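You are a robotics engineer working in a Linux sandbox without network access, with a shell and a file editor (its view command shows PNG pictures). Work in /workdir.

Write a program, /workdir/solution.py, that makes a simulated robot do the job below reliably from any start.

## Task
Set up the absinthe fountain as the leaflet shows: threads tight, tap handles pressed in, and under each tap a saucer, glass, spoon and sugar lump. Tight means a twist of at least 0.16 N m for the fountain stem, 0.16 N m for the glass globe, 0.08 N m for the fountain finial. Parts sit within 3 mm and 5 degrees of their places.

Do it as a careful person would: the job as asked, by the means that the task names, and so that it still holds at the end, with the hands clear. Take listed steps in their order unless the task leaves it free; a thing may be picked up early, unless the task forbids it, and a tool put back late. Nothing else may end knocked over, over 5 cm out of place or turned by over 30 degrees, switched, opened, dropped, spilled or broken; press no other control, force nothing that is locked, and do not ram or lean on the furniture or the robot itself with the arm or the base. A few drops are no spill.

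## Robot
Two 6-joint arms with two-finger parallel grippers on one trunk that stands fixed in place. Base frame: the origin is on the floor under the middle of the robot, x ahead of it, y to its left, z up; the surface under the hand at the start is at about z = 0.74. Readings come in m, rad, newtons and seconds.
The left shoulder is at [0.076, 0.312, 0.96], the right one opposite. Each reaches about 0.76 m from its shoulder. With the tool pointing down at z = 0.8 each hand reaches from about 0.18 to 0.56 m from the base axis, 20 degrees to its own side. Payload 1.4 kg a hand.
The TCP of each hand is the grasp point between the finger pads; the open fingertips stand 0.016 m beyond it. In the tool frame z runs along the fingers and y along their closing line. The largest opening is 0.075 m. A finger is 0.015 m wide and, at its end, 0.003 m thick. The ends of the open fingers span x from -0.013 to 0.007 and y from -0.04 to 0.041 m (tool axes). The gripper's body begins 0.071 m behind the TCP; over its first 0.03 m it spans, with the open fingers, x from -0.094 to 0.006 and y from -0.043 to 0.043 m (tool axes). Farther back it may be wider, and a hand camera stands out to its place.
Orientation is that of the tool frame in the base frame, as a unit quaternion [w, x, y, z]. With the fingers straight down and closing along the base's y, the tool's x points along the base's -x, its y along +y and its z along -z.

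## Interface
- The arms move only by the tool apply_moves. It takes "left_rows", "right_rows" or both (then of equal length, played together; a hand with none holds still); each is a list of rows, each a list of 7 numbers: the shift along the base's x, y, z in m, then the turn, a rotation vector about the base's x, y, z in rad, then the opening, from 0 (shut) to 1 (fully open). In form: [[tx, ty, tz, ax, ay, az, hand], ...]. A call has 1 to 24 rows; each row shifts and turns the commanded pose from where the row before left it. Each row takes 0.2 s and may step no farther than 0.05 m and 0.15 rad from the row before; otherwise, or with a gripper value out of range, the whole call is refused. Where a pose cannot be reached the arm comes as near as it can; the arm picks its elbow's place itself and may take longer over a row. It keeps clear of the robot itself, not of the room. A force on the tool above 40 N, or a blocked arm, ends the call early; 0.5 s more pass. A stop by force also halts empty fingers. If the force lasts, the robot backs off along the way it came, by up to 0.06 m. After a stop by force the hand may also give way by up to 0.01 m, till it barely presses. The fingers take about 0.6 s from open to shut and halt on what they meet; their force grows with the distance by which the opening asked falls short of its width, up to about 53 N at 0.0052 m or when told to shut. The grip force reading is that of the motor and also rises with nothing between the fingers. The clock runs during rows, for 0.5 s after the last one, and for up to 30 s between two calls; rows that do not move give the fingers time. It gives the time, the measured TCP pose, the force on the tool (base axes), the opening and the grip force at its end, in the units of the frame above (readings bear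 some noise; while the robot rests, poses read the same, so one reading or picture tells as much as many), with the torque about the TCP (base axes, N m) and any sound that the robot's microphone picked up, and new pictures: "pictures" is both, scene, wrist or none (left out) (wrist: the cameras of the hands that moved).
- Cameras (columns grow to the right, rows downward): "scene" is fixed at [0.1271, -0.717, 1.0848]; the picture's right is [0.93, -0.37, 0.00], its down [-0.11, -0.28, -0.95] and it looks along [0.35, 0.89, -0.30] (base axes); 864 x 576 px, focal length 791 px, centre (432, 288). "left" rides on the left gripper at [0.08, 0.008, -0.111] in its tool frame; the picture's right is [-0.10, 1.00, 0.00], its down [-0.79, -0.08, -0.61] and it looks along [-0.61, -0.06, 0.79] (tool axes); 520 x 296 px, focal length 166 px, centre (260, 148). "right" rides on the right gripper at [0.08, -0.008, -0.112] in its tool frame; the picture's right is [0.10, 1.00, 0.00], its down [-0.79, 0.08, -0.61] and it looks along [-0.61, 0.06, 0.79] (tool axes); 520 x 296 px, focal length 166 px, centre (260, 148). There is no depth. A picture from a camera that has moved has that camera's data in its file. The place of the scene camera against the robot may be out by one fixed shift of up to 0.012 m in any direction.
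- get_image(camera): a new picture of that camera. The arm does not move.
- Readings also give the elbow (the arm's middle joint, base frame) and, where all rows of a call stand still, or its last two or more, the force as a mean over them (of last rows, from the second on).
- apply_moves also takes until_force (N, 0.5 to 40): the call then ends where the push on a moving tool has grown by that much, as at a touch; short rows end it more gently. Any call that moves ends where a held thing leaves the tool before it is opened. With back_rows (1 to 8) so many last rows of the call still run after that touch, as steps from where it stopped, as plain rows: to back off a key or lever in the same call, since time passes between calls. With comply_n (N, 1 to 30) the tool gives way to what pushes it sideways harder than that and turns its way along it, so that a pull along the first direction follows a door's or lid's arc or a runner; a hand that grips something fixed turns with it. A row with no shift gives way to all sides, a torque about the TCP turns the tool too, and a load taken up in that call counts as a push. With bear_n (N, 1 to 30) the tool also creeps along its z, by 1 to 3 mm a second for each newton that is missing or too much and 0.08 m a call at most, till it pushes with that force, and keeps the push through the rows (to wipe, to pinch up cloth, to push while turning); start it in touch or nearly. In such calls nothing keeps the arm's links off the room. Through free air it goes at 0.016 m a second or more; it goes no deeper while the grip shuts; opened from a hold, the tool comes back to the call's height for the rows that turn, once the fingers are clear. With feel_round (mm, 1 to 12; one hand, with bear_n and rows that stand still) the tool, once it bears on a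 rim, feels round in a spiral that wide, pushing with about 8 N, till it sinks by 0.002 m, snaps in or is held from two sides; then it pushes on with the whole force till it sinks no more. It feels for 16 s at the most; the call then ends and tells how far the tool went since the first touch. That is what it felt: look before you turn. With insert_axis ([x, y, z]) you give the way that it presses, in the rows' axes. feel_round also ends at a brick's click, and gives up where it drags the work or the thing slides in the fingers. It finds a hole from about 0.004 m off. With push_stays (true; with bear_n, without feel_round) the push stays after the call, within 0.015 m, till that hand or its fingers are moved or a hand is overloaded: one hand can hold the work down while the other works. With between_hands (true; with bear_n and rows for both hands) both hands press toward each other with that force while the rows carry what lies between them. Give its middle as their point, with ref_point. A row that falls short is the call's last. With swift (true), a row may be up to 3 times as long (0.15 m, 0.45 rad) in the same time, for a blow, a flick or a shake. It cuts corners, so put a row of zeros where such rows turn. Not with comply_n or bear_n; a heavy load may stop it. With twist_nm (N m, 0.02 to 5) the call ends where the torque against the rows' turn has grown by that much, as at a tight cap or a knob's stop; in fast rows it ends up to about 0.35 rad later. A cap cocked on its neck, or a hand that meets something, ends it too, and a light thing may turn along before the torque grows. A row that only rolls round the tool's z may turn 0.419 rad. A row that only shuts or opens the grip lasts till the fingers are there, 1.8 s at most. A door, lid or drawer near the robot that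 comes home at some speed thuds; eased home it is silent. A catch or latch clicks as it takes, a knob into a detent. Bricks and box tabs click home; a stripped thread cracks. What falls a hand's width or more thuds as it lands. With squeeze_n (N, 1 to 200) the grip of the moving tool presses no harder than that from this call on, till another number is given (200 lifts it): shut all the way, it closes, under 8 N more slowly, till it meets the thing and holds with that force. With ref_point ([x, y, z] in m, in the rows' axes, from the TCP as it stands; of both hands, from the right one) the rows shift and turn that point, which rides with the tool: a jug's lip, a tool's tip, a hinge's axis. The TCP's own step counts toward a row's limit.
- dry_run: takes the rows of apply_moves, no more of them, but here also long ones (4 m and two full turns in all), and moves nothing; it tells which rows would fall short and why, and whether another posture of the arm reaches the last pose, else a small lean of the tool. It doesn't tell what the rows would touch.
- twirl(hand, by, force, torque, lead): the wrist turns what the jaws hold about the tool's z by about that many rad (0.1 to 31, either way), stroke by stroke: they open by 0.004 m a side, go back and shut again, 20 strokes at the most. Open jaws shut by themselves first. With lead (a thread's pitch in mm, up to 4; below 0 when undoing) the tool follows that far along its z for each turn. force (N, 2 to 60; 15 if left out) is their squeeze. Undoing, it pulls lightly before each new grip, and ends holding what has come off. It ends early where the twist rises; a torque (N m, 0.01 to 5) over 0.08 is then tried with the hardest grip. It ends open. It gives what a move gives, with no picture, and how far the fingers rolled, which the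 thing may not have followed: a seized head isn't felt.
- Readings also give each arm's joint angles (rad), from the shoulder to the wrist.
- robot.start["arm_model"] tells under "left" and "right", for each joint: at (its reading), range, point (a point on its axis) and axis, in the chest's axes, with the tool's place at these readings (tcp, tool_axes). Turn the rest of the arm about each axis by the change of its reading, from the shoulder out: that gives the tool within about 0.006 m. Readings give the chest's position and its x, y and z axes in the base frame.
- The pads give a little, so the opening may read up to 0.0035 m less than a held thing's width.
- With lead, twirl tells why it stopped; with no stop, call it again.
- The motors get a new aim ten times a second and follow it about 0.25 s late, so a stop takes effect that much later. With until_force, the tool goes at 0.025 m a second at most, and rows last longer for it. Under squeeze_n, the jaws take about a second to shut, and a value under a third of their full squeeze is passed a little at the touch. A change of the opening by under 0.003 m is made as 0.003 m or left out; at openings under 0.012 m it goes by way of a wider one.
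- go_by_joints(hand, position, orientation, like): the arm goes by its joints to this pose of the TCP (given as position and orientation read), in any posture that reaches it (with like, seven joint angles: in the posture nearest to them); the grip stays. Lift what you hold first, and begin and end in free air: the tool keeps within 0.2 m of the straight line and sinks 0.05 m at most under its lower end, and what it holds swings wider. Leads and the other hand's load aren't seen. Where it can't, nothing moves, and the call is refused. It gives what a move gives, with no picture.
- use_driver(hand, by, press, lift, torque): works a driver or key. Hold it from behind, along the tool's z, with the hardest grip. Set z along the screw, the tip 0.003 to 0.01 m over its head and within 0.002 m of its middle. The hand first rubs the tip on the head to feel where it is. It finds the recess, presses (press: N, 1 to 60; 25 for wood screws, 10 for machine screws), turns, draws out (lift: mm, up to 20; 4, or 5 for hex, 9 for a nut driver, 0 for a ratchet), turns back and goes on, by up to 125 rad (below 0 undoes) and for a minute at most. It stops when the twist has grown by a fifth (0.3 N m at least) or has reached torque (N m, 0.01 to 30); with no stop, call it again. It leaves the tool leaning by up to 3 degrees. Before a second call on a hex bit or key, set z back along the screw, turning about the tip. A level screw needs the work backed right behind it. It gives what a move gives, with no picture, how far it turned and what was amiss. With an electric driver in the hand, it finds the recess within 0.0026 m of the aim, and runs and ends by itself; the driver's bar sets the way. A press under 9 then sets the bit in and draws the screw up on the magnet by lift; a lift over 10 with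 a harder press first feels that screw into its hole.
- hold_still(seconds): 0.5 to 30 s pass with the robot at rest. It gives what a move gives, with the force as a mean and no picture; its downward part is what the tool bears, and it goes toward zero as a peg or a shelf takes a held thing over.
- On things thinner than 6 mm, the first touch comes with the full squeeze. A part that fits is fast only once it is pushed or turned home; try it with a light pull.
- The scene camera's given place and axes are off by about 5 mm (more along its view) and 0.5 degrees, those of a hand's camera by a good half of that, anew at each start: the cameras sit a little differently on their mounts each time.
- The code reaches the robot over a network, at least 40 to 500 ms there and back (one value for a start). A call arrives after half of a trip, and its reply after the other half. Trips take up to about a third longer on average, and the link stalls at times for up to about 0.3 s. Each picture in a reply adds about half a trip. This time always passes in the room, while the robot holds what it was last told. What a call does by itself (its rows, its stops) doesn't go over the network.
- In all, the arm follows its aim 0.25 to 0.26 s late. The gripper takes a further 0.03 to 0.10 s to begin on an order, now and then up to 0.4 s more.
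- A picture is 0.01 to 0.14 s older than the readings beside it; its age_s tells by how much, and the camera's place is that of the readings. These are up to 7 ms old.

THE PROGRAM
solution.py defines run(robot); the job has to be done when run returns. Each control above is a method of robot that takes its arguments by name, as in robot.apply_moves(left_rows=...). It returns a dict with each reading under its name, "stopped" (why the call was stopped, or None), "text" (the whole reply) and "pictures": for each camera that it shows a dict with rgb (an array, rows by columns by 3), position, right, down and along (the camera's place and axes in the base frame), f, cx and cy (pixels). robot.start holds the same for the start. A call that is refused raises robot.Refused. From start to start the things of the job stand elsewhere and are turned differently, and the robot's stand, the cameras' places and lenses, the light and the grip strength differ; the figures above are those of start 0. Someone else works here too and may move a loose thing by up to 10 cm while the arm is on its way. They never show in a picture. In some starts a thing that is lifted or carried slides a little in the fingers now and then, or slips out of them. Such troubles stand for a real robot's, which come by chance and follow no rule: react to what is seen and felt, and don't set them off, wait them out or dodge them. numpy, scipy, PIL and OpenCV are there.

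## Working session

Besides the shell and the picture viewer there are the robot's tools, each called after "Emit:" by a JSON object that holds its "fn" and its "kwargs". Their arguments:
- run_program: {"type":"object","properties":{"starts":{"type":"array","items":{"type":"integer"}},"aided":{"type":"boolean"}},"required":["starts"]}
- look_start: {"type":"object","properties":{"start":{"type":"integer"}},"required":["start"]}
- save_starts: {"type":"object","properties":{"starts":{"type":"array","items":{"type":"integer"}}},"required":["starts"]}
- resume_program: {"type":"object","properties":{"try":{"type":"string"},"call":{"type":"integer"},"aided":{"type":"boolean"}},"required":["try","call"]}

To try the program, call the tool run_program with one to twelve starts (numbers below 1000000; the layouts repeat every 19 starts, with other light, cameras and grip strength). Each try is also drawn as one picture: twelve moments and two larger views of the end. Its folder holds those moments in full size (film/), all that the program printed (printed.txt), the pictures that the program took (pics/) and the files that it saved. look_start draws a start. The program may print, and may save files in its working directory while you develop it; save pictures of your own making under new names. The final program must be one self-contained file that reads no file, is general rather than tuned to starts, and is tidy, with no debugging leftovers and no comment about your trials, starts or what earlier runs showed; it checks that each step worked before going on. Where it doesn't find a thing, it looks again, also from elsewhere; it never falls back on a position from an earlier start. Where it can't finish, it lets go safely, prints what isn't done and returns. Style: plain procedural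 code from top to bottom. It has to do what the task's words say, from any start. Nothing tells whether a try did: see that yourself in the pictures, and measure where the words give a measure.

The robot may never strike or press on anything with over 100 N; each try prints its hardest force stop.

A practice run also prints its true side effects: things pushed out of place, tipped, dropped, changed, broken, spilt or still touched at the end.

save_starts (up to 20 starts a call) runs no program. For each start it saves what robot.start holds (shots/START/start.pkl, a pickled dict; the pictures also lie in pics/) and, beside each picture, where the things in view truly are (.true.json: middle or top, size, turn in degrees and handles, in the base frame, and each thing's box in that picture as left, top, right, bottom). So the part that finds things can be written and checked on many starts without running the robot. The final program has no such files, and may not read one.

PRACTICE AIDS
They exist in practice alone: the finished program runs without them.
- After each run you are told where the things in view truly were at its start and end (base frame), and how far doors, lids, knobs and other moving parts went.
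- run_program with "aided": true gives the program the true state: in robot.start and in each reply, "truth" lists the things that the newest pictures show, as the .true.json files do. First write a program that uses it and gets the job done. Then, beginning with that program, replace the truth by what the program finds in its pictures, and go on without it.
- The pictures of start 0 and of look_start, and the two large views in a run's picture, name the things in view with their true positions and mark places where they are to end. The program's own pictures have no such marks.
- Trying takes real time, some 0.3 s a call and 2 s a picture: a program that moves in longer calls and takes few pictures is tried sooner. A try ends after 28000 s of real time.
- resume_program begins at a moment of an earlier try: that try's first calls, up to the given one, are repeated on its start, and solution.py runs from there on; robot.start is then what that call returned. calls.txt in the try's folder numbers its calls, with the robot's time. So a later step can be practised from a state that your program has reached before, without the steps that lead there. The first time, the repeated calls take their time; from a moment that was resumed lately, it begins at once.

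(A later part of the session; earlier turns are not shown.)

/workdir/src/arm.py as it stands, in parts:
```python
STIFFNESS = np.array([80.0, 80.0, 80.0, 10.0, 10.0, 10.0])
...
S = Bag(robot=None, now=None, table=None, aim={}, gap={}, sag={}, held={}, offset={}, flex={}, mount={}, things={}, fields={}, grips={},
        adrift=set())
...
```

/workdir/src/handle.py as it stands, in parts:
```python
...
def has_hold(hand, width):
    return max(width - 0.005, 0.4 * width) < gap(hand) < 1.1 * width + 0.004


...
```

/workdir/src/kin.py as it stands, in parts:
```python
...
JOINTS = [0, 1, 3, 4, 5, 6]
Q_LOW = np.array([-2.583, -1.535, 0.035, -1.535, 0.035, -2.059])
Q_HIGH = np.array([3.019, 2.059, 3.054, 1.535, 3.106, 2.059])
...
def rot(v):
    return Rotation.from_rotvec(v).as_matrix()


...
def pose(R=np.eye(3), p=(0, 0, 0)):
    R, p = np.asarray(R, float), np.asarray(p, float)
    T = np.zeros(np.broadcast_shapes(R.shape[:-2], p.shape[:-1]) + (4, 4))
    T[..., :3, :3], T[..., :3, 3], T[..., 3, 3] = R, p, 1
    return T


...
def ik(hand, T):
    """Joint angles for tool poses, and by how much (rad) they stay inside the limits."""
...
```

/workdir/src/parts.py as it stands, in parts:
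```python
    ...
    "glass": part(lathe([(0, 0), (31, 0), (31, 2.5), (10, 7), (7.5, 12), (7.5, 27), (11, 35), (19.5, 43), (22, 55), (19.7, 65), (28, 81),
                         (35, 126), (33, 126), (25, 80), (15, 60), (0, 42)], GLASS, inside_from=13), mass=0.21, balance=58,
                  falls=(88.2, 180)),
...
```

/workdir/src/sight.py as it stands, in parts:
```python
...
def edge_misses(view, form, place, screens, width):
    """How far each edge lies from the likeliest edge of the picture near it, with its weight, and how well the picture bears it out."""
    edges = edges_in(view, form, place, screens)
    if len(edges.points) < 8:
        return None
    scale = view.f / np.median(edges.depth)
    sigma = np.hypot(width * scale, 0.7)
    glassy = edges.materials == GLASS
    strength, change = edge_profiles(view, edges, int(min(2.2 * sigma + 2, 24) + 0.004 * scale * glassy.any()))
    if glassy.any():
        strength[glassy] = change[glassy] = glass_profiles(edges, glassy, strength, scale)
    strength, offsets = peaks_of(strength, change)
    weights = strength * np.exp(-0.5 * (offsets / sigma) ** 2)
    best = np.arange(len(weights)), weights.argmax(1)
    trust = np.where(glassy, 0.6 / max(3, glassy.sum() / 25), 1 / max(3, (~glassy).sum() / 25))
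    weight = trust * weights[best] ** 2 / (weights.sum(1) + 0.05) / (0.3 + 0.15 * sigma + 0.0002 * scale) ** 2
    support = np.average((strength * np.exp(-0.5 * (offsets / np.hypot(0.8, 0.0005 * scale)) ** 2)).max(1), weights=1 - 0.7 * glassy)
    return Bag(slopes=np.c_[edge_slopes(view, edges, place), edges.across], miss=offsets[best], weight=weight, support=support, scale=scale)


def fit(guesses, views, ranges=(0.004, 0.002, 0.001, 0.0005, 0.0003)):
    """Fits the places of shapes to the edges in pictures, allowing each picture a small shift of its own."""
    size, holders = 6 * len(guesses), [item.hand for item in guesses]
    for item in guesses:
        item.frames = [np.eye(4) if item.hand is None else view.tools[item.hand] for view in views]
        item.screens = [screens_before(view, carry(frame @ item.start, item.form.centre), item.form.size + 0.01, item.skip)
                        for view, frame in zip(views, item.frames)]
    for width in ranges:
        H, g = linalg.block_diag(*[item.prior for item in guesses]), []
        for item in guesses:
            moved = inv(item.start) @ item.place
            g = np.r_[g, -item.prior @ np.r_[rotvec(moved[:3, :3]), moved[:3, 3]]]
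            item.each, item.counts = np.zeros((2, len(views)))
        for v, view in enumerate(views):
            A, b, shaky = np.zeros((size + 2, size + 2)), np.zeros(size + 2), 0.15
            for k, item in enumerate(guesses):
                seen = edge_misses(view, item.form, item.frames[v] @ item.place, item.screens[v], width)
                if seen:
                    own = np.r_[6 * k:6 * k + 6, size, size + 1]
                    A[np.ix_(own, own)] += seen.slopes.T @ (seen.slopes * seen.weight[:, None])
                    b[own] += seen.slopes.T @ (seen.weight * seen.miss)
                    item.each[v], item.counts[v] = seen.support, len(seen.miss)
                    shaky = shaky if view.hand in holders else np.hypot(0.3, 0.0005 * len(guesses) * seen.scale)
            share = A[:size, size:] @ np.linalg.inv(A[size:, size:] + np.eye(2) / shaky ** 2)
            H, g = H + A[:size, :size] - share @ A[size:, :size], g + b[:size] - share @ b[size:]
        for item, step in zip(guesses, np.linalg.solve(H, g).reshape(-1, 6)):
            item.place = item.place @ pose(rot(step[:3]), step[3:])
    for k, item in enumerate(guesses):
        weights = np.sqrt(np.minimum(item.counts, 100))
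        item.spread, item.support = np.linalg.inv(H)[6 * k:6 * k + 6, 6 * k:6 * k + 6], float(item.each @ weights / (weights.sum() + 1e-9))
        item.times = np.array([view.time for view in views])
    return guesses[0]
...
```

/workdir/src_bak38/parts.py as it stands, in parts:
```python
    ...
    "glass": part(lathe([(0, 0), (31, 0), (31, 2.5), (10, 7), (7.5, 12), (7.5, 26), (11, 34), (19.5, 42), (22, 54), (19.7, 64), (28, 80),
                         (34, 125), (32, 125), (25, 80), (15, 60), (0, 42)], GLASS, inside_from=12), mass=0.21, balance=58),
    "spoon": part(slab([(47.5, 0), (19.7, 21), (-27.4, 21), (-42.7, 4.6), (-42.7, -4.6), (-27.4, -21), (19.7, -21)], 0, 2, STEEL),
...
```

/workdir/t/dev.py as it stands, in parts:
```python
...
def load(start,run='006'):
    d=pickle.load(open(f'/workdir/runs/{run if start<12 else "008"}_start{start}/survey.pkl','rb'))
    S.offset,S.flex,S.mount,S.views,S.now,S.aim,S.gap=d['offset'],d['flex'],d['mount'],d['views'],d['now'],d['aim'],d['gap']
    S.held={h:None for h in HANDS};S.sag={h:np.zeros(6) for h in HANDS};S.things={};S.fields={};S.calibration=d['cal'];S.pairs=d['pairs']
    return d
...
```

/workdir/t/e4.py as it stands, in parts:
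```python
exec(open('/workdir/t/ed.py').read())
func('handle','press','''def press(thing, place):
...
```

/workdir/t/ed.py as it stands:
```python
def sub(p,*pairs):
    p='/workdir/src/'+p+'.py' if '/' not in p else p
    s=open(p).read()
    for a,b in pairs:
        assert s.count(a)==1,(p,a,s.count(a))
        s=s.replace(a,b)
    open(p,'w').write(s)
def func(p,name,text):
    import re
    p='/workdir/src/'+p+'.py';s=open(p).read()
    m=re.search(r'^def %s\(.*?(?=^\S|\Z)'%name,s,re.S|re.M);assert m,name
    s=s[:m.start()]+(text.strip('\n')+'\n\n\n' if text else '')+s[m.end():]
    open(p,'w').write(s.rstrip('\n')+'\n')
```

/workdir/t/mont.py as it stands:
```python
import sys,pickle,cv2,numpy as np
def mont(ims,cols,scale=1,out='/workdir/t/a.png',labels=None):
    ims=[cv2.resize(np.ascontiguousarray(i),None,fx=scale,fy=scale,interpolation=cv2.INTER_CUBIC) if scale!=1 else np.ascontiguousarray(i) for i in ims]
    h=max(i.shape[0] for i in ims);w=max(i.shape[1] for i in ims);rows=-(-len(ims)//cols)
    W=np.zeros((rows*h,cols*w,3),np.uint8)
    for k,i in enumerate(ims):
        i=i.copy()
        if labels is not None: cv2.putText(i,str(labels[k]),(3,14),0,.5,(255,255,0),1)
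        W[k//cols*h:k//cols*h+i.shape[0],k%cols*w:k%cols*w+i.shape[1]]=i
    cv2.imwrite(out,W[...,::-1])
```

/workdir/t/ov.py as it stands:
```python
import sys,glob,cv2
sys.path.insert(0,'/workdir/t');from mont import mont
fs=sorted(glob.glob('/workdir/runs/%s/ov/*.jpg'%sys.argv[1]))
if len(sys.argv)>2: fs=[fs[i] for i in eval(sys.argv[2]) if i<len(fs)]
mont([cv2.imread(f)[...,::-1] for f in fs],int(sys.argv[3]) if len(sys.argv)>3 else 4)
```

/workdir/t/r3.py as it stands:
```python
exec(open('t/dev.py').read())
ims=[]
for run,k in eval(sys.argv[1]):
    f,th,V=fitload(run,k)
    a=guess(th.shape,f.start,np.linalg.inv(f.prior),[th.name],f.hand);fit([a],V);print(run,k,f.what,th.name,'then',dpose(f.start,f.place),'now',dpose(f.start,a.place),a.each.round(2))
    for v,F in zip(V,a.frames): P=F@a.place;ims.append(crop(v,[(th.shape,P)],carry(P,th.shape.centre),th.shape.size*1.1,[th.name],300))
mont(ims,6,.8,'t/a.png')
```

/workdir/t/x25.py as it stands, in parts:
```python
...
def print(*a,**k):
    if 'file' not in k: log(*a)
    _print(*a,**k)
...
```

View /workdir/t/a.png

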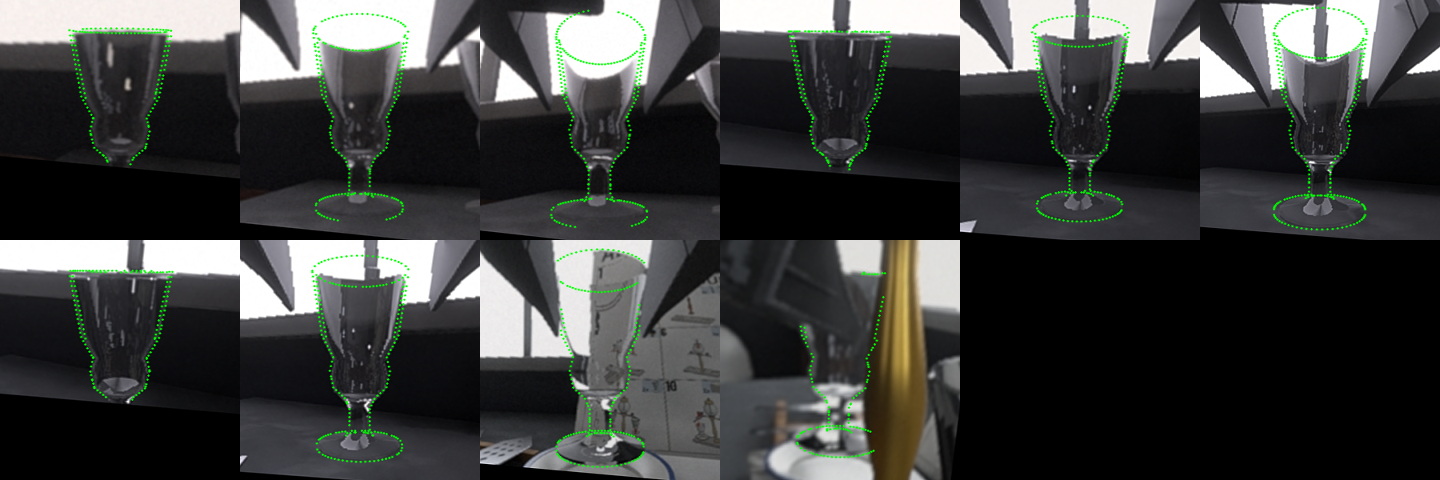

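```bash
cd /workdir; python3 - <<'E'
exec(open('/workdir/t/ed.py').read())
sub('parts',("GLASS, inside_from=13)","GLASS, inside_from=12)"),("(35, 126), (33, 126)","(34.5, 126), (32.5, 126)"))
sub('sight',("edges.across], miss=","edges.across, glassy], miss="),
('allowing each picture a small shift of its own."""','allowing each picture a small shift and a swelling of glass outlines of its own."""'),
("np.zeros((size + 2, size + 2)), np.zeros(size + 2), 0.15","np.zeros((size + 3, size + 3)), np.zeros(size + 3), 0.15"),
("6 * k + 6, size, size + 1]","6 * k + 6, size:size + 3]"),
("np.eye(2) / shaky ** 2)","np.diag([shaky ** -2, shaky ** -2, 0.7]))"))
sub('handle',("max(width - 0.005, 0.4 * width)","max(0.9 * width - 0.005, 0.4 * width)"))
E
python3 t/gl9.py; python3 t/r3.py "[('039_start26',275),('039_start26',277),('039_start32',290),('039_start32',291),('039_start32',297)]" | cut -c1-170
for s in 19 26; do sed -n '/===== globe/,/===== tighten globe/p' runs/039_start$s/log.txt | grep -v "\] place\|checkpoint" | cut -c1-150 | head -$([ $s = 19 ] && echo 32 || echo 38); done
```

```text
own mean [0.09 0.1  0.98] sd [1.01 0.7  0.7 ] med 0.86 max 3.05 sup [0.23 0.28 0.32]
glance mean [-0.02  0.13  0.97] sd [0.71 0.39 0.44] med 0.87 max 1.24 sup [0.23 0.23 0.28]
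displaced sup [0.11 0.21 0.24]
039_start26 275 place glass 1 then d[-3.7 -1.5 -1.3] r[ 0.02 -0.14 -0.08] now d[-1.  -0.6 -1.5] r[-0.04 -0.04 -0.06] [0.87]
039_start26 277 place glass 1 then d[-0.8 -0.3  0.6] r[ 0.28 -1.03 -0.37] now d[ 0.8  0.2 -0.3] r[-0.2   0.1  -0.31] [0.98 0.29 0.24]
039_start32 290 place glass 1 then d[-6.9 -1.2  0.9] r[-0.22  0.12  0.12] now d[-1.7  1.2 -0.3] r[-0.14 -0.04  0.04] [0.74]
039_start32 291 place glass 1 then d[-1.6 -0.6  0.7] r[-0.21  0.31  0.09] now d[ 1.   0.5 -0.1] r[-0.14  0.18  0.06] [0.98 0.45]
039_start32 297 place glass 1 then d[-1.5 -0.6  0.6] r[-0.16  0.34 -0.03] now d[ 1.2  0.9 -0.3] r[-0.06  0.21 -0.03] [0.93 0.46]
  724 ===== globe right c3.7 at [  0.    0.  136.1] w66/73 p29/-11 to [489.3 245.7 991. ] final
  754   shut, expected 65.9 F[0.5 0.2 3.2] M[-0.01, 0.04, -0.02] gap 66.6 grip 29
  757   [64] hold globe d[0.8 4.8 7.2] r[0.3 -2.2 1.3] sup [21] [148]
  757   [65] hold again globe d[1.6 -0.8 -5.4] r[0.  1.9 -0.2] sup [68] [120]
  770   [66] hold globe d[0.9 -0.4 -5.3] r[0.  2. -0.2] sup [35 14] [125 217]
  770   [67] align globe d[0.1 -0.1 0.4] r[0. -0.1 -0.1] sup [39 14] [127 211]
  770   [69] align bar d[-0.1 -1.  0.2] r[0. 0. 0.1] sup [ 0 46] [  0 170]
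  774   settle blocked [-5.2 10.3  1.2] [-15.   13.   -1.8] F[ 1.9 -2.2 -2.9] M[-0.22, -0.04, -0.1] gap 66.6 grip 29
  777   settle blocked [-7.9  7.5 -7.2] [-7.1  7.6 -6.1] F[ 0.6 -1.4 -2.7] M[-0.2, 0.07, -0.01] gap 66.6 grip 29
  780 TROUBLE the globe met something over its seat
  788   [71] hold globe d[-0.3 -0.2 -6.2] r[-0.  2.9 0. ] sup [43 13] [131 208]
  788   [72] align globe d[0.1 0.2 0. ] r[0. -0.  0.1] sup [41 12] [130 206]
  788   [74] align bar d[0.1 -0.1 -0.1] r[0. -0. -0.1] sup [ 0 61] [  0 175]
  804   [76] align globe d[-0.1 0.1 -0.4] r[0. 0.3 0.1] sup [32 14] [131 208]
  804   [78] align bar d[0.2 -0.1 0.1] r[0. -0.  0.1] sup [ 0 63] [  0 171]
  812   dab [0. 0. 0.] [ 0.6  0.6 -0. ] h 0.8 mouth 4.6 F[ 0.8  0.4 -3.7] M[-0.06, 0.04, -0.02] gap 66.6 grip 29
  815    #529 apply_moves stopped in row 22 (right hand): the arm was blocked; the commanded pose is now the measured one
  820   turned [-4.3 -1.7 -2.3] F[-2.1 -2.2 -0.2] M[0.22, -0.02, 0.04] gap 66.6 grip 29
  827   pulled [-8.8 -0.8 -3.7] F[ 2.5  1.4 -8.6] M[-0.17, -0.04, 0.01] gap 66.6 grip 29
  830   handed [-4.5 -0.8 -2.4] F[-2.4 -4.8 -0.1] M[-0.06, 0.01, -0.09] gap 66.6 grip 29
  834 ===== tighten globe left c6.6 [  0.    0.  136.1] 11 pitch 4
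  808 ===== globe right c3.2 at [  0.    0.  134.7] w67/75 p30/6 to [386.4 142.9 992.2] final
  832   shut, expected 67.1 F[ 0.1 -0.   0.6] M[-0.07, -0.05, 0.03] gap 66.1 grip 34
  836   [67] hold globe d[-0.4 0.6 -1.5] r[-0.  0.2 0.1] sup [2] [110]
  836   [68] hold again globe d[0.5 -0.2 -2.2] r[0. 0. -0.] sup [63] [104]
  849   [69] hold globe d[1.8 0.1 -0.2] r[0. -1.5 -0.2] sup [44 31] [100 168]
  849   [70] align globe d[0.2 -0.7 -0.2] r[0.1 -0.6 -0.2] sup [46 33] [ 99 169]
  849   [72] align bar d[-0.8 -1.2 -0.3] r[-0. -0. -0.4] sup [ 0 52] [  0 226]
  852   settle blocked [ 0.8  5.7 -0.2] [ -6.7  11.7 -20. ] F[-1.1 -5.4 -1.3] M[-0.23, 0.04, 0.07] gap 65.2 grip 33
  856   settle blocked [-0.7  4.3 -4.1] [-1.1 13.3 -9.5] F[-0.8 -4.9 -1.7] M[-0.23, 0.08, 0.08] gap 65.2 grip 33
  859 TROUBLE the globe met something over its seat
  868   [74] hold globe d[4.4 0.1 -8. ] r[-0.1 3.2 0.2] sup [37 28] [ 96 226]
  868   [75] align globe d[0.3 0.3 -0.6] r[-0.1 0.4 0.2] sup [39 29] [ 95 211]
  868   [77] align bar d[0.1 0.1 0.4] r[0.1 -0.  0.2] sup [18 41] [ 57 203]
  868   settle blocked [ 4.1 23.2 -0. ] [ 0.2 14.3  7.4] F[ 0.5 -2.  -1.2] M[-0.24, 0.08, 0.01] gap 65.2 grip 33
  873   settle blocked [ 4.5 16.8 -3.3] [ 3.  16.7 -2.3] F[-0.9 -5.3 -1.1] M[-0.34, 0.14, -0.03] gap 65.2 grip 33
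  876 TROUBLE the globe met something over its seat
  885   [79] hold globe d[3.9 -0.1 -9.7] r[0.  2.9 -0. ] sup [39 21] [ 94 200]
  885   [80] align globe d[0.9 0.3 -1.9] r[-0.1 1.3 0.3] sup [45 21] [ 92 203]
  885   [82] align bar d[-0.3 -0.3 -0.3] r[0. -0. -0.1] sup [ 0 50] [  0 211]
  892   settle blocked [ 7.5  2.3 -9.6] [  1.1  -0.8 -21.3] F[-4.7 -6.7 -3.8] M[-0.1, 0.03, 0.01] gap 65.2 grip 33
  895   settle blocked [  6.    2.5 -13.3] [  4.    2.2 -13.3] F[-0.9 -3.3  1.6] M[-0.3, 0.1, -0.02] gap 65.2 grip 33
  898 TROUBLE the globe met something over its seat
  906   [84] hold globe d[1.2 0.1 -3.9] r[-0.1 2.5 0.2] sup [45 25] [ 95 216]
  906   [85] align globe d[0.  0.5 -0.8] r[-0.1 0.8 0.2] sup [44 25] [ 96 220]
  906   [87] align bar d[0.5 -0.4 -0.4] r[-0. -0.  0.2] sup [ 0 42] [  0 166]
  916   settle blocked [-1.5 -6.3 -7.3] [-12.9   2.2 -23.6] F[ 0.4 -3.7  0.4] M[-0.31, 0.05, 0.04] gap 65.2 grip 33
  919 TROUBLE the globe met something over its seat
  927   [89] hold globe d[2.9  0.7 -11. ] r[-0.1 3.5 0.2] sup [40 22] [ 97 157]
  927   [90] align globe d[0.6 0.3 -1.3] r[-0.  0.8 0.2] sup [46 20] [ 99 156]
  927   [92] align bar d[0.5 0.9 -0.1] r[0. -0. -0.1] sup [ 0 45] [  0 204]
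  936   settle blocked [4.9 2.  3.7] [12.8  9.8  0.5] F[-3.5 -4.9 -3.3] M[-0.27, 0.15, 0.03] gap 65.2 grip 34
  941   settle blocked [ 4.5  1.5 -1.1] [12.3  5.8 -4.8] F[-3.6 -5.3 -2.7] M[-0.26, 0.15, 0.05] gap 65.2 grip 32
  942   [94] align globe d[0.3 0.7 -1.2] r[-0.1 1.  0.4] sup [35 23] [ 97 147]
  942   [96] align bar d[-0.3 -0.1 0.2] r[-0. -0. -0.1] sup [ 0 45] [  0 210]
  946   settle blocked [4.9 2.8 0.8] [12.7  7.2  1.5] F[-2.1 -3.3 -2.2] M[-0.29, 0.21, 0.06] gap 65.2 grip 33
  950   settle blocked [ 5.6  2.4 -1.3] [ 9.5  5.3 -3.7] F[-1.5 -3.2 -1.3] M[-0.25, 0.22, 0.07] gap 65.2 grip 33
  954   dab [0. 0. 0.] [-6.  -3.1  0.1] h 8.6 mouth 4.6 F[-3.8 -4.7 -3.1] M[-0.26, 0.1, 0.05] gap 65.2 grip 33
  957   settle blocked [4.7 2.9 2. ] [12.1  6.2  8. ] F[-2.6 -3.8 -4.8] M[-0.18, 0.11, 0.12] gap 65.0 grip 33
```

```bash
cd /workdir; cat > t/c3.py <<'E'
exec(open('t/dev.py').read())
run,hand,t0,t1=sys.argv[1],sys.argv[2],float(sys.argv[3]),float(sys.argv[4])
c=pickle.load(open(f'runs/{run}/cp_stock.pkl','rb'));S.offset,S.flex=c['offset'],c['flex']
print('low',Q_LOW,'high',Q_HIGH,'offset',S.offset[hand])
for n,name,k,o,aim_ in pickle.load(open(f'runs/{run}/calls.pkl','rb')):
    if name=='apply_moves' and t0<=o['clock']<=t1 and hand+'_rows' in k:
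        T=aim_[hand]
        for r in k[hand+'_rows']: T=pose(rot(r[3:6])@T[:3,:3],T[:3,3]+r[:3])
        q=np.array(o[hand+'_joint angles'])[JOINTS];a=ik(hand,T)[0]
        print(n,'%.0f'%o['clock'],len(k[hand+'_rows']),'q',q.round(2),'tau',((q-a)*STIFFNESS).round(1),'F',o[hand+'_force'],'M',o[hand+'_moment'])
E
python3 t/c3.py 039_start26 right 832 876 | cut -c1-190; python3 t/ov.py 039_start26 "[66,68,69,70,72,74,75,77,79,80]" 5
```

```text
low [-2.583 -1.535  0.035 -1.535  0.035 -2.059] high [3.019 2.059 3.054 1.535 3.106 2.059] offset [-0.03   0.002  0.001 -0.002 -0.019  0.046]
571 832 3 q [ 0.53  0.64  2.09 -0.55  2.1  -0.86] tau [-0.3 -0.2 -0.1  0.  -0.  -0. ] F [0.5, 0.5, 0.1] M [-0.07, -0.05, 0.03]
572 835 9 q [ 0.53  0.55  2.08 -0.43  2.11 -0.87] tau [-0.1  2.6  1.6  0.5 -0.4  0.3] F [0.1, -0.1, -4.5] M [0.25, 0.1, -0.02]
573 836 1 q [ 0.53  0.55  2.08 -0.43  2.11 -0.87] tau [-0.1  2.5  1.6  0.5 -0.4  0.3] F [-0.3, 0.3, -5.5] M [0.24, 0.05, -0.03]
575 841 16 q [ 0.74 -0.26  1.82  0.38  2.3  -0.51] tau [-0.2  1.6  2.3  0.5 -0.3  0.3] F [1.3, 0.4, -4.7] M [0.18, 0.08, 0.07]
576 845 16 q [ 0.83  0.36  1.07  0.6   1.13 -0.27] tau [ 0.1  1.5  2.4  0.8  0.2 -0. ] F [-3.7, -3.8, -8.2] M [-0.03, -0.09, -0.01]
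582 851 2 q [ 0.83  0.39  1.02  0.66  1.14 -0.27] tau [-1.1  0.   1.6  1.   0.2 -0.1] F [-1.7, -5.5, -3.7] M [-0.17, 0.04, 0.04]
583 852 2 q [ 0.84  0.41  0.99  0.68  1.15 -0.27] tau [-1.4 -1.6  2.4  0.9  0.2 -0. ] F [-1.1, -5.4, -1.3] M [-0.23, 0.04, 0.07]
584 854 6 q [ 0.83  0.4   0.99  0.69  1.15 -0.28] tau [-0.2  2.3  1.4  0.9  0.1 -0.1] F [-1.1, -1.3, -3.3] M [-0.1, 0.01, 0.03]
585 855 4 q [ 0.84  0.4   0.99  0.69  1.15 -0.27] tau [-0.6  1.2  0.7  1.1  0.2 -0.1] F [1.0, -0.8, 0.1] M [-0.23, 0.07, 0.08]
586 856 2 q [ 0.84  0.4   1.    0.66  1.15 -0.27] tau [-1.   0.2  1.   1.2  0.2 -0. ] F [-0.8, -4.9, -1.7] M [-0.23, 0.08, 0.08]
587 858 4 q [ 0.84  0.39  1.01  0.67  1.16 -0.27] tau [-0.3  1.4  2.4  0.8  0.1  0. ] F [2.7, 2.5, 1.7] M [-0.14, 0.1, 0.08]
588 859 6 q [ 0.84  0.45  0.9   0.77  1.16 -0.27] tau [-0.4  1.2  3.9  1.   0.2 -0. ] F [-1.1, -3.4, -6.5] M [-0.16, 0.01, 0.06]
590 863 3 q [ 0.84  0.44  0.94  0.7   1.15 -0.27] tau [-0.3  2.5  1.8  0.8  0.2 -0. ] F [4.3, 3.6, -0.6] M [-0.1, 0.05, -0.05]
596 870 4 q [ 0.83  0.42  0.94  0.76  1.16 -0.27] tau [-0.1  1.1  1.7  0.9  0.1 -0. ] F [-2.4, -3.2, -5.2] M [-0.13, -0.01, 0.03]
597 873 9 q [ 0.83  0.34  1.13  0.57  1.14 -0.25] tau [-1.   0.5  1.4  1.4  0.2 -0. ] F [-0.9, -5.3, -1.1] M [-0.34, 0.14, -0.03]
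598 874 4 q [ 0.82  0.32  1.14  0.58  1.14 -0.25] tau [-0.3  1.5  2.2  0.8  0.1 -0. ] F [0.4, -0.3, -2.3] M [-0.13, 0.04, -0.05]
599 876 6 q [ 0.83  0.37  1.04  0.64  1.15 -0.25] tau [-0.6  0.7  3.3  1.3  0.3 -0. ] F [-0.8, -4.0, -4.7] M [-0.28, 0.04, 0.01]
```

View /workdir/t/a.png

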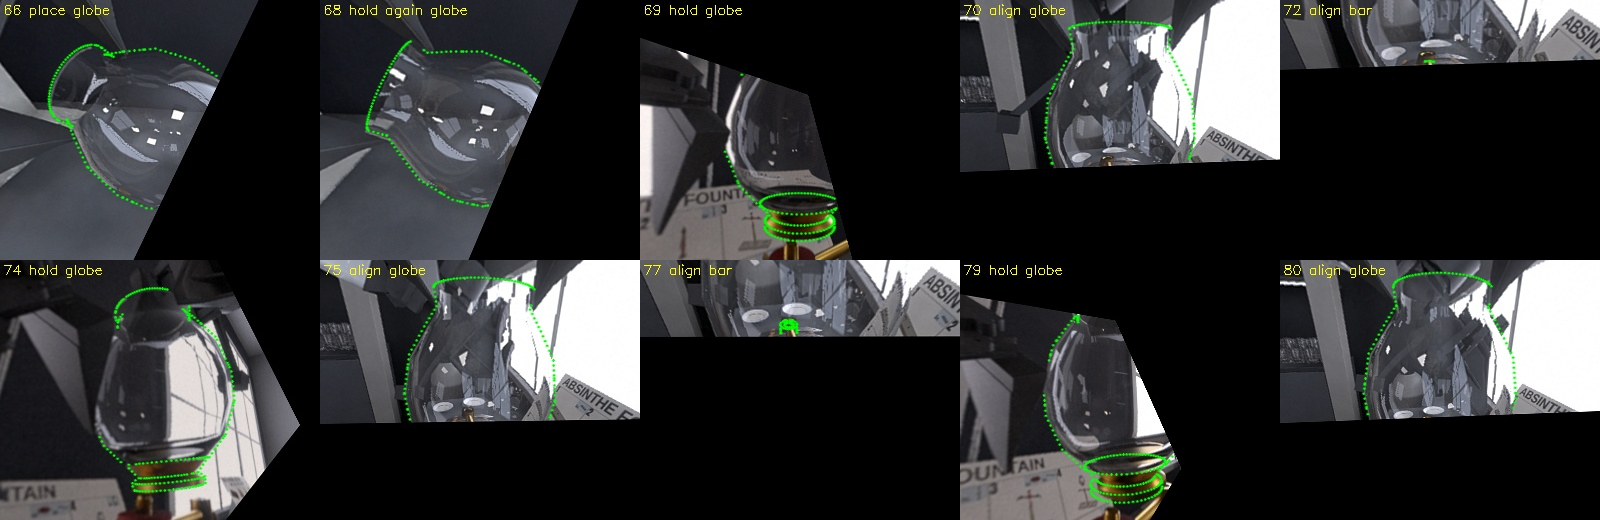

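```bash
cd /workdir; wc -l src/*.py; cat src/head.py src/arm.py
```

```text
   184 src/arm.py
   120 src/calib.py
   262 src/find.py
   274 src/grip.py
   368 src/handle.py
    14 src/head.py
   200 src/job.py
   102 src/kin.py
   164 src/look.py
    92 src/parts.py
   231 src/plan.py
    36 src/seats.py
   208 src/sight.py
   162 src/solid.py
    46 src/survey.py
  2463 total
"""Sets up the absinthe fountain with two arms, guided by the hand cameras."""
from itertools import product
from types import SimpleNamespace as Bag

import cv2
import numpy as np
from scipy import linalg, ndimage, sparse
from scipy.spatial import ConvexHull
from scipy.spatial.transform import Rotation

cv2.setNumThreads(1)
rad = np.radians
norm = np.linalg.norm
rng = np.random.default_rng(0)
STIFFNESS = np.array([80.0, 80.0, 80.0, 10.0, 10.0, 10.0])
STICTION = np.array([2.5, 3.5, 3.5, 3.5, 3.0, 2.5]) * 1e-3
LINK_MASSES = [(1, 1.47, (0, 0, 0.132)), (2, 0.98, (0.12, 0, 0.054)), (3, 0.47, (0.06, 0, 0)),
               (4, 0.4, (0, 0, 0)), (5, 0.7, (-0.035, 0, -0.09))]
MAX_GAP = 0.075
MAX_LAG = 0.075

S = Bag(robot=None, now=None, table=None, aim={}, gap={}, sag={}, held={}, offset={}, flex={}, mount={}, things={}, fields={}, grips={},
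        adrift=set())


class Trouble(Exception):
    """A step did not go as planned and has to be tried again."""


class Impasse(Exception):
    """A step cannot be done."""


def jacobian(hand, q, point=None):
    """Turn (first three rows) and shift of a point riding on the tool, for each joint."""
    frames, s = links(hand, q), SIDE[hand]
    point = frames[5][..., :3, 3] if point is None else point
    axes = np.stack([k * f[..., :3, i] for f, i, k in zip(frames, (2, 1, 1, 1, 2, 2), (-s, 1, 1, 1, s, -s))], -2)
    origins = np.stack([frames[k][..., :3, 3] for k in (0, 1, 2, 3, 4, 4)], -2)
    return np.swapaxes(np.concatenate([axes, np.cross(axes, point[..., None, :] - origins)], -1), -1, -2)


def own_torque(hand, q):
    frames, torque = links(hand, q), np.zeros(np.shape(q))
    for k, mass, centre in LINK_MASSES:
        torque[..., :k + 1] -= 9.81 * mass * jacobian(hand, q, carry(frames[k], np.array(centre, float)))[..., 5, :k + 1]
    return torque


def weight_torque(hand, q, form, places):
    return -9.81 * form.mass * jacobian(hand, q, carry(places, form.weight_at))[..., 5, :]


def load_torque(hand, q):
    held = S.held[hand]
    return weight_torque(hand, q, held.shape, fk(hand, q) @ held.in_hand) if held else np.zeros(np.shape(q))


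def told_joints(hand, q, torque):
    """The joint command at which the true angles are q, under outside torques."""
    return q - S.offset[hand] - S.flex[hand] * (own_torque(hand, q - S.offset[hand]) + torque) - torque / STIFFNESS


def read_joints(hand):
    q = np.array(S.now[hand + "_joint angles"])[JOINTS]
    J = jacobian(hand, q)[3:]
    return q + J.T @ np.linalg.solve(J @ J.T + 0.05 * np.eye(3), S.now[hand + "_position"] - fk(hand, q)[:3, 3])


def borne_torque(hand):
    """The torques that bend an arm now: its own weight, and what holds the joints off their command."""
    q = read_joints(hand)
    return own_torque(hand, q) + STIFFNESS * (q - aimed(hand))


def joints(hand):
    return read_joints(hand) + S.offset[hand] + S.flex[hand] * borne_torque(hand)


def tool(hand):
    return fk(hand, joints(hand))


def gap(hand):
    return S.now[hand + "_finger_gap"]


def call(name, **arguments):
    S.now = getattr(S.robot, name)(**arguments)
    return S.now


def motor_aim(hand, q, push=0.0, point=None):
    """The joint command that holds the true joint angles q against the load, and pushes down at a point."""
    return told_joints(hand, q, load_torque(hand, q) + push * jacobian(hand, q, point)[..., 5, :]) + S.sag[hand]


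def rows_to(hand, aims, gaps):
    """Rows that lead to joint commands, rounded as the robot rounds them, and the commanded pose after them."""
    T, rows = S.aim[hand], []
    for goal, opening in zip(fk(hand, np.clip(aims, Q_LOW + 0.02, Q_HIGH - 0.02)), np.broadcast_to(gaps, len(aims))):
        shift, turn = np.round([goal[:3, 3] - T[:3, 3], rotvec(goal[:3, :3] @ T[:3, :3].T)], 4)
        rows.append([*shift, *turn, np.clip(opening / MAX_GAP, 0, 1)])
        T = pose(rot(turn) @ T[:3, :3], T[:3, 3] + shift)
    return np.array(rows).tolist(), T


def let_go(thing):
    thing.pose, thing.since = tool(thing.hand) @ thing.in_hand, S.now["clock"]
    S.held[thing.hand] = thing.hand = None


def lose(thing, why):
    thing.lost, thing.absent = True, bool(thing.hand)
    if thing.hand:
        let_go(thing)
    raise Trouble(f"the {thing.name} {why}")


def send(hand, aims, gaps=None, **options):
    """Plays a list of joint commands, one for each row; tells why it stopped early, if it did."""
    gaps = S.gap[hand] if gaps is None else np.asarray(gaps, float)
    rows, T = rows_to(hand, np.atleast_2d(aims), gaps)
    call("apply_moves", **{hand + "_rows": rows}, pictures="none", **options)
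    S.aim[hand], S.gap[hand] = T, float(np.ravel(gaps)[-1])
    stopped, held = S.now["stopped"] or "fell short" * ("short" in S.now["text"]), S.held[hand]
    if stopped:
        q = read_joints(hand)
        S.aim[hand], S.sag[hand] = fk(hand, q - S.now[hand + "_force"] @ jacobian(hand, q)[3:] / STIFFNESS), np.zeros(6)
        S.adrift.add(hand)
    if held and ("left the tool" in stopped or gap(hand) < min(0.4 * held.grip.width, 0.004)):
        lose(held, "slipped out of the fingers")
    return stopped


def find_aim(hand):
    """A stop resets an arm's command; in free air that command can be told from where the arm hangs."""
    if hand in S.adrift:
        q = read_joints(hand)
        S.aim[hand] = fk(hand, q - load_torque(hand, q) / STIFFNESS)
        S.adrift.remove(hand)


def held_back(hand, point):
    """How far a point on the tool is kept from where the command and the load would put it."""
    q = read_joints(hand)
    return jacobian(hand, q, carry(fk(hand, q), point))[3:] @ (aimed(hand) + load_torque(hand, q) / STIFFNESS - q)


def aimed(hand):
    return ik(hand, S.aim[hand])[0]


def follow(hand, path, speed=1.0, push=0.0, point=None):
    """Moves through true joint angles, easing in and out; speed 1 is about 0.17 m a second."""
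    path = np.concatenate([aimed(hand)[None], motor_aim(hand, np.atleast_2d(path), push, point)])
    fine = np.concatenate([np.linspace(a, b, 12, endpoint=False) for a, b in zip(path, path[1:])] + [path[-1:]])
    T = fk(hand, fine)
    turn = np.linalg.norm(rotvec(T[1:, :3, :3] @ np.swapaxes(T[:-1, :3, :3], 1, 2)), axis=1)
    cost = np.maximum(np.linalg.norm(np.diff(T[:, :3, 3], axis=0), axis=1) / 0.034, turn / 0.135)
    far = np.r_[0, np.cumsum(np.maximum(cost, np.abs(np.diff(fine, axis=0)).max(1) / 0.16) + 1e-9)] / speed
    legs = int(np.ceil(far[-1] / 21))
    for leg in range(legs):
        count = int(np.ceil(far[-1] / legs)) + 2
        pace = np.minimum(1, np.minimum(np.arange(1, count + 1), np.arange(count, 0, -1)) / 2.5)
        at = (leg + np.cumsum(pace) / pace.sum()) * far[-1] / legs
        aims = np.stack([np.interp(at, far, fine[:, j]) for j in range(6)], 1)
        step = np.diff(np.r_[aimed(hand)[None], aims], axis=0)
        stopped = send(hand, aims + STICTION * np.tanh(np.cumsum(step[::-1], 0)[::-1] / 0.004) * (speed < 0.6))
        if stopped:
            return stopped
    return None


def nudge(hand, goal, point, step):
    """Adds a step to the joint command, and with it what a point that rides on the tool still lacks of its place at the goal."""
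    q = joints(hand)
    here = carry(fk(hand, q), point)
    J = jacobian(hand, q, here)[3:]
    lack = carry(fk(hand, goal), point) - here - J @ step
    step = step + np.r_[np.linalg.solve(J[:, :3].T @ J[:, :3] + 0.002 * np.eye(3), 0.9 * J[:, :3].T @ lack), 0, 0, 0]
    send(hand, [aimed(hand) + np.clip(step, -0.04, 0.04)] * 2)


def settle(hand, goal, point=np.zeros(3), tolerance=0.0008, tries=7):
    """Brings a point that rides on the tool precisely to where it is at the goal's true joint angles; gives up if something is in the way."""
    for turn in range(tries):
        q = joints(hand)
        miss, step = carry(fk(hand, goal), point) - carry(fk(hand, q), point), (goal - q) * (np.abs(goal - q) > 0.012)
        if norm(miss) < tolerance * (1 + turn / 10) and np.abs(step).max() < 0.025:
            break
        if held_back(hand, point) @ unit(miss) > 0.011:
            log("  settle blocked", miss * 1000, held_back(hand, point) * 1000, felt(hand))  # dev
            follow(hand, q, 0.25)
            return False
        nudge(hand, goal, point, step)
    S.sag[hand] = S.sag[hand] + aimed(hand) - motor_aim(hand, goal)
    return True
```

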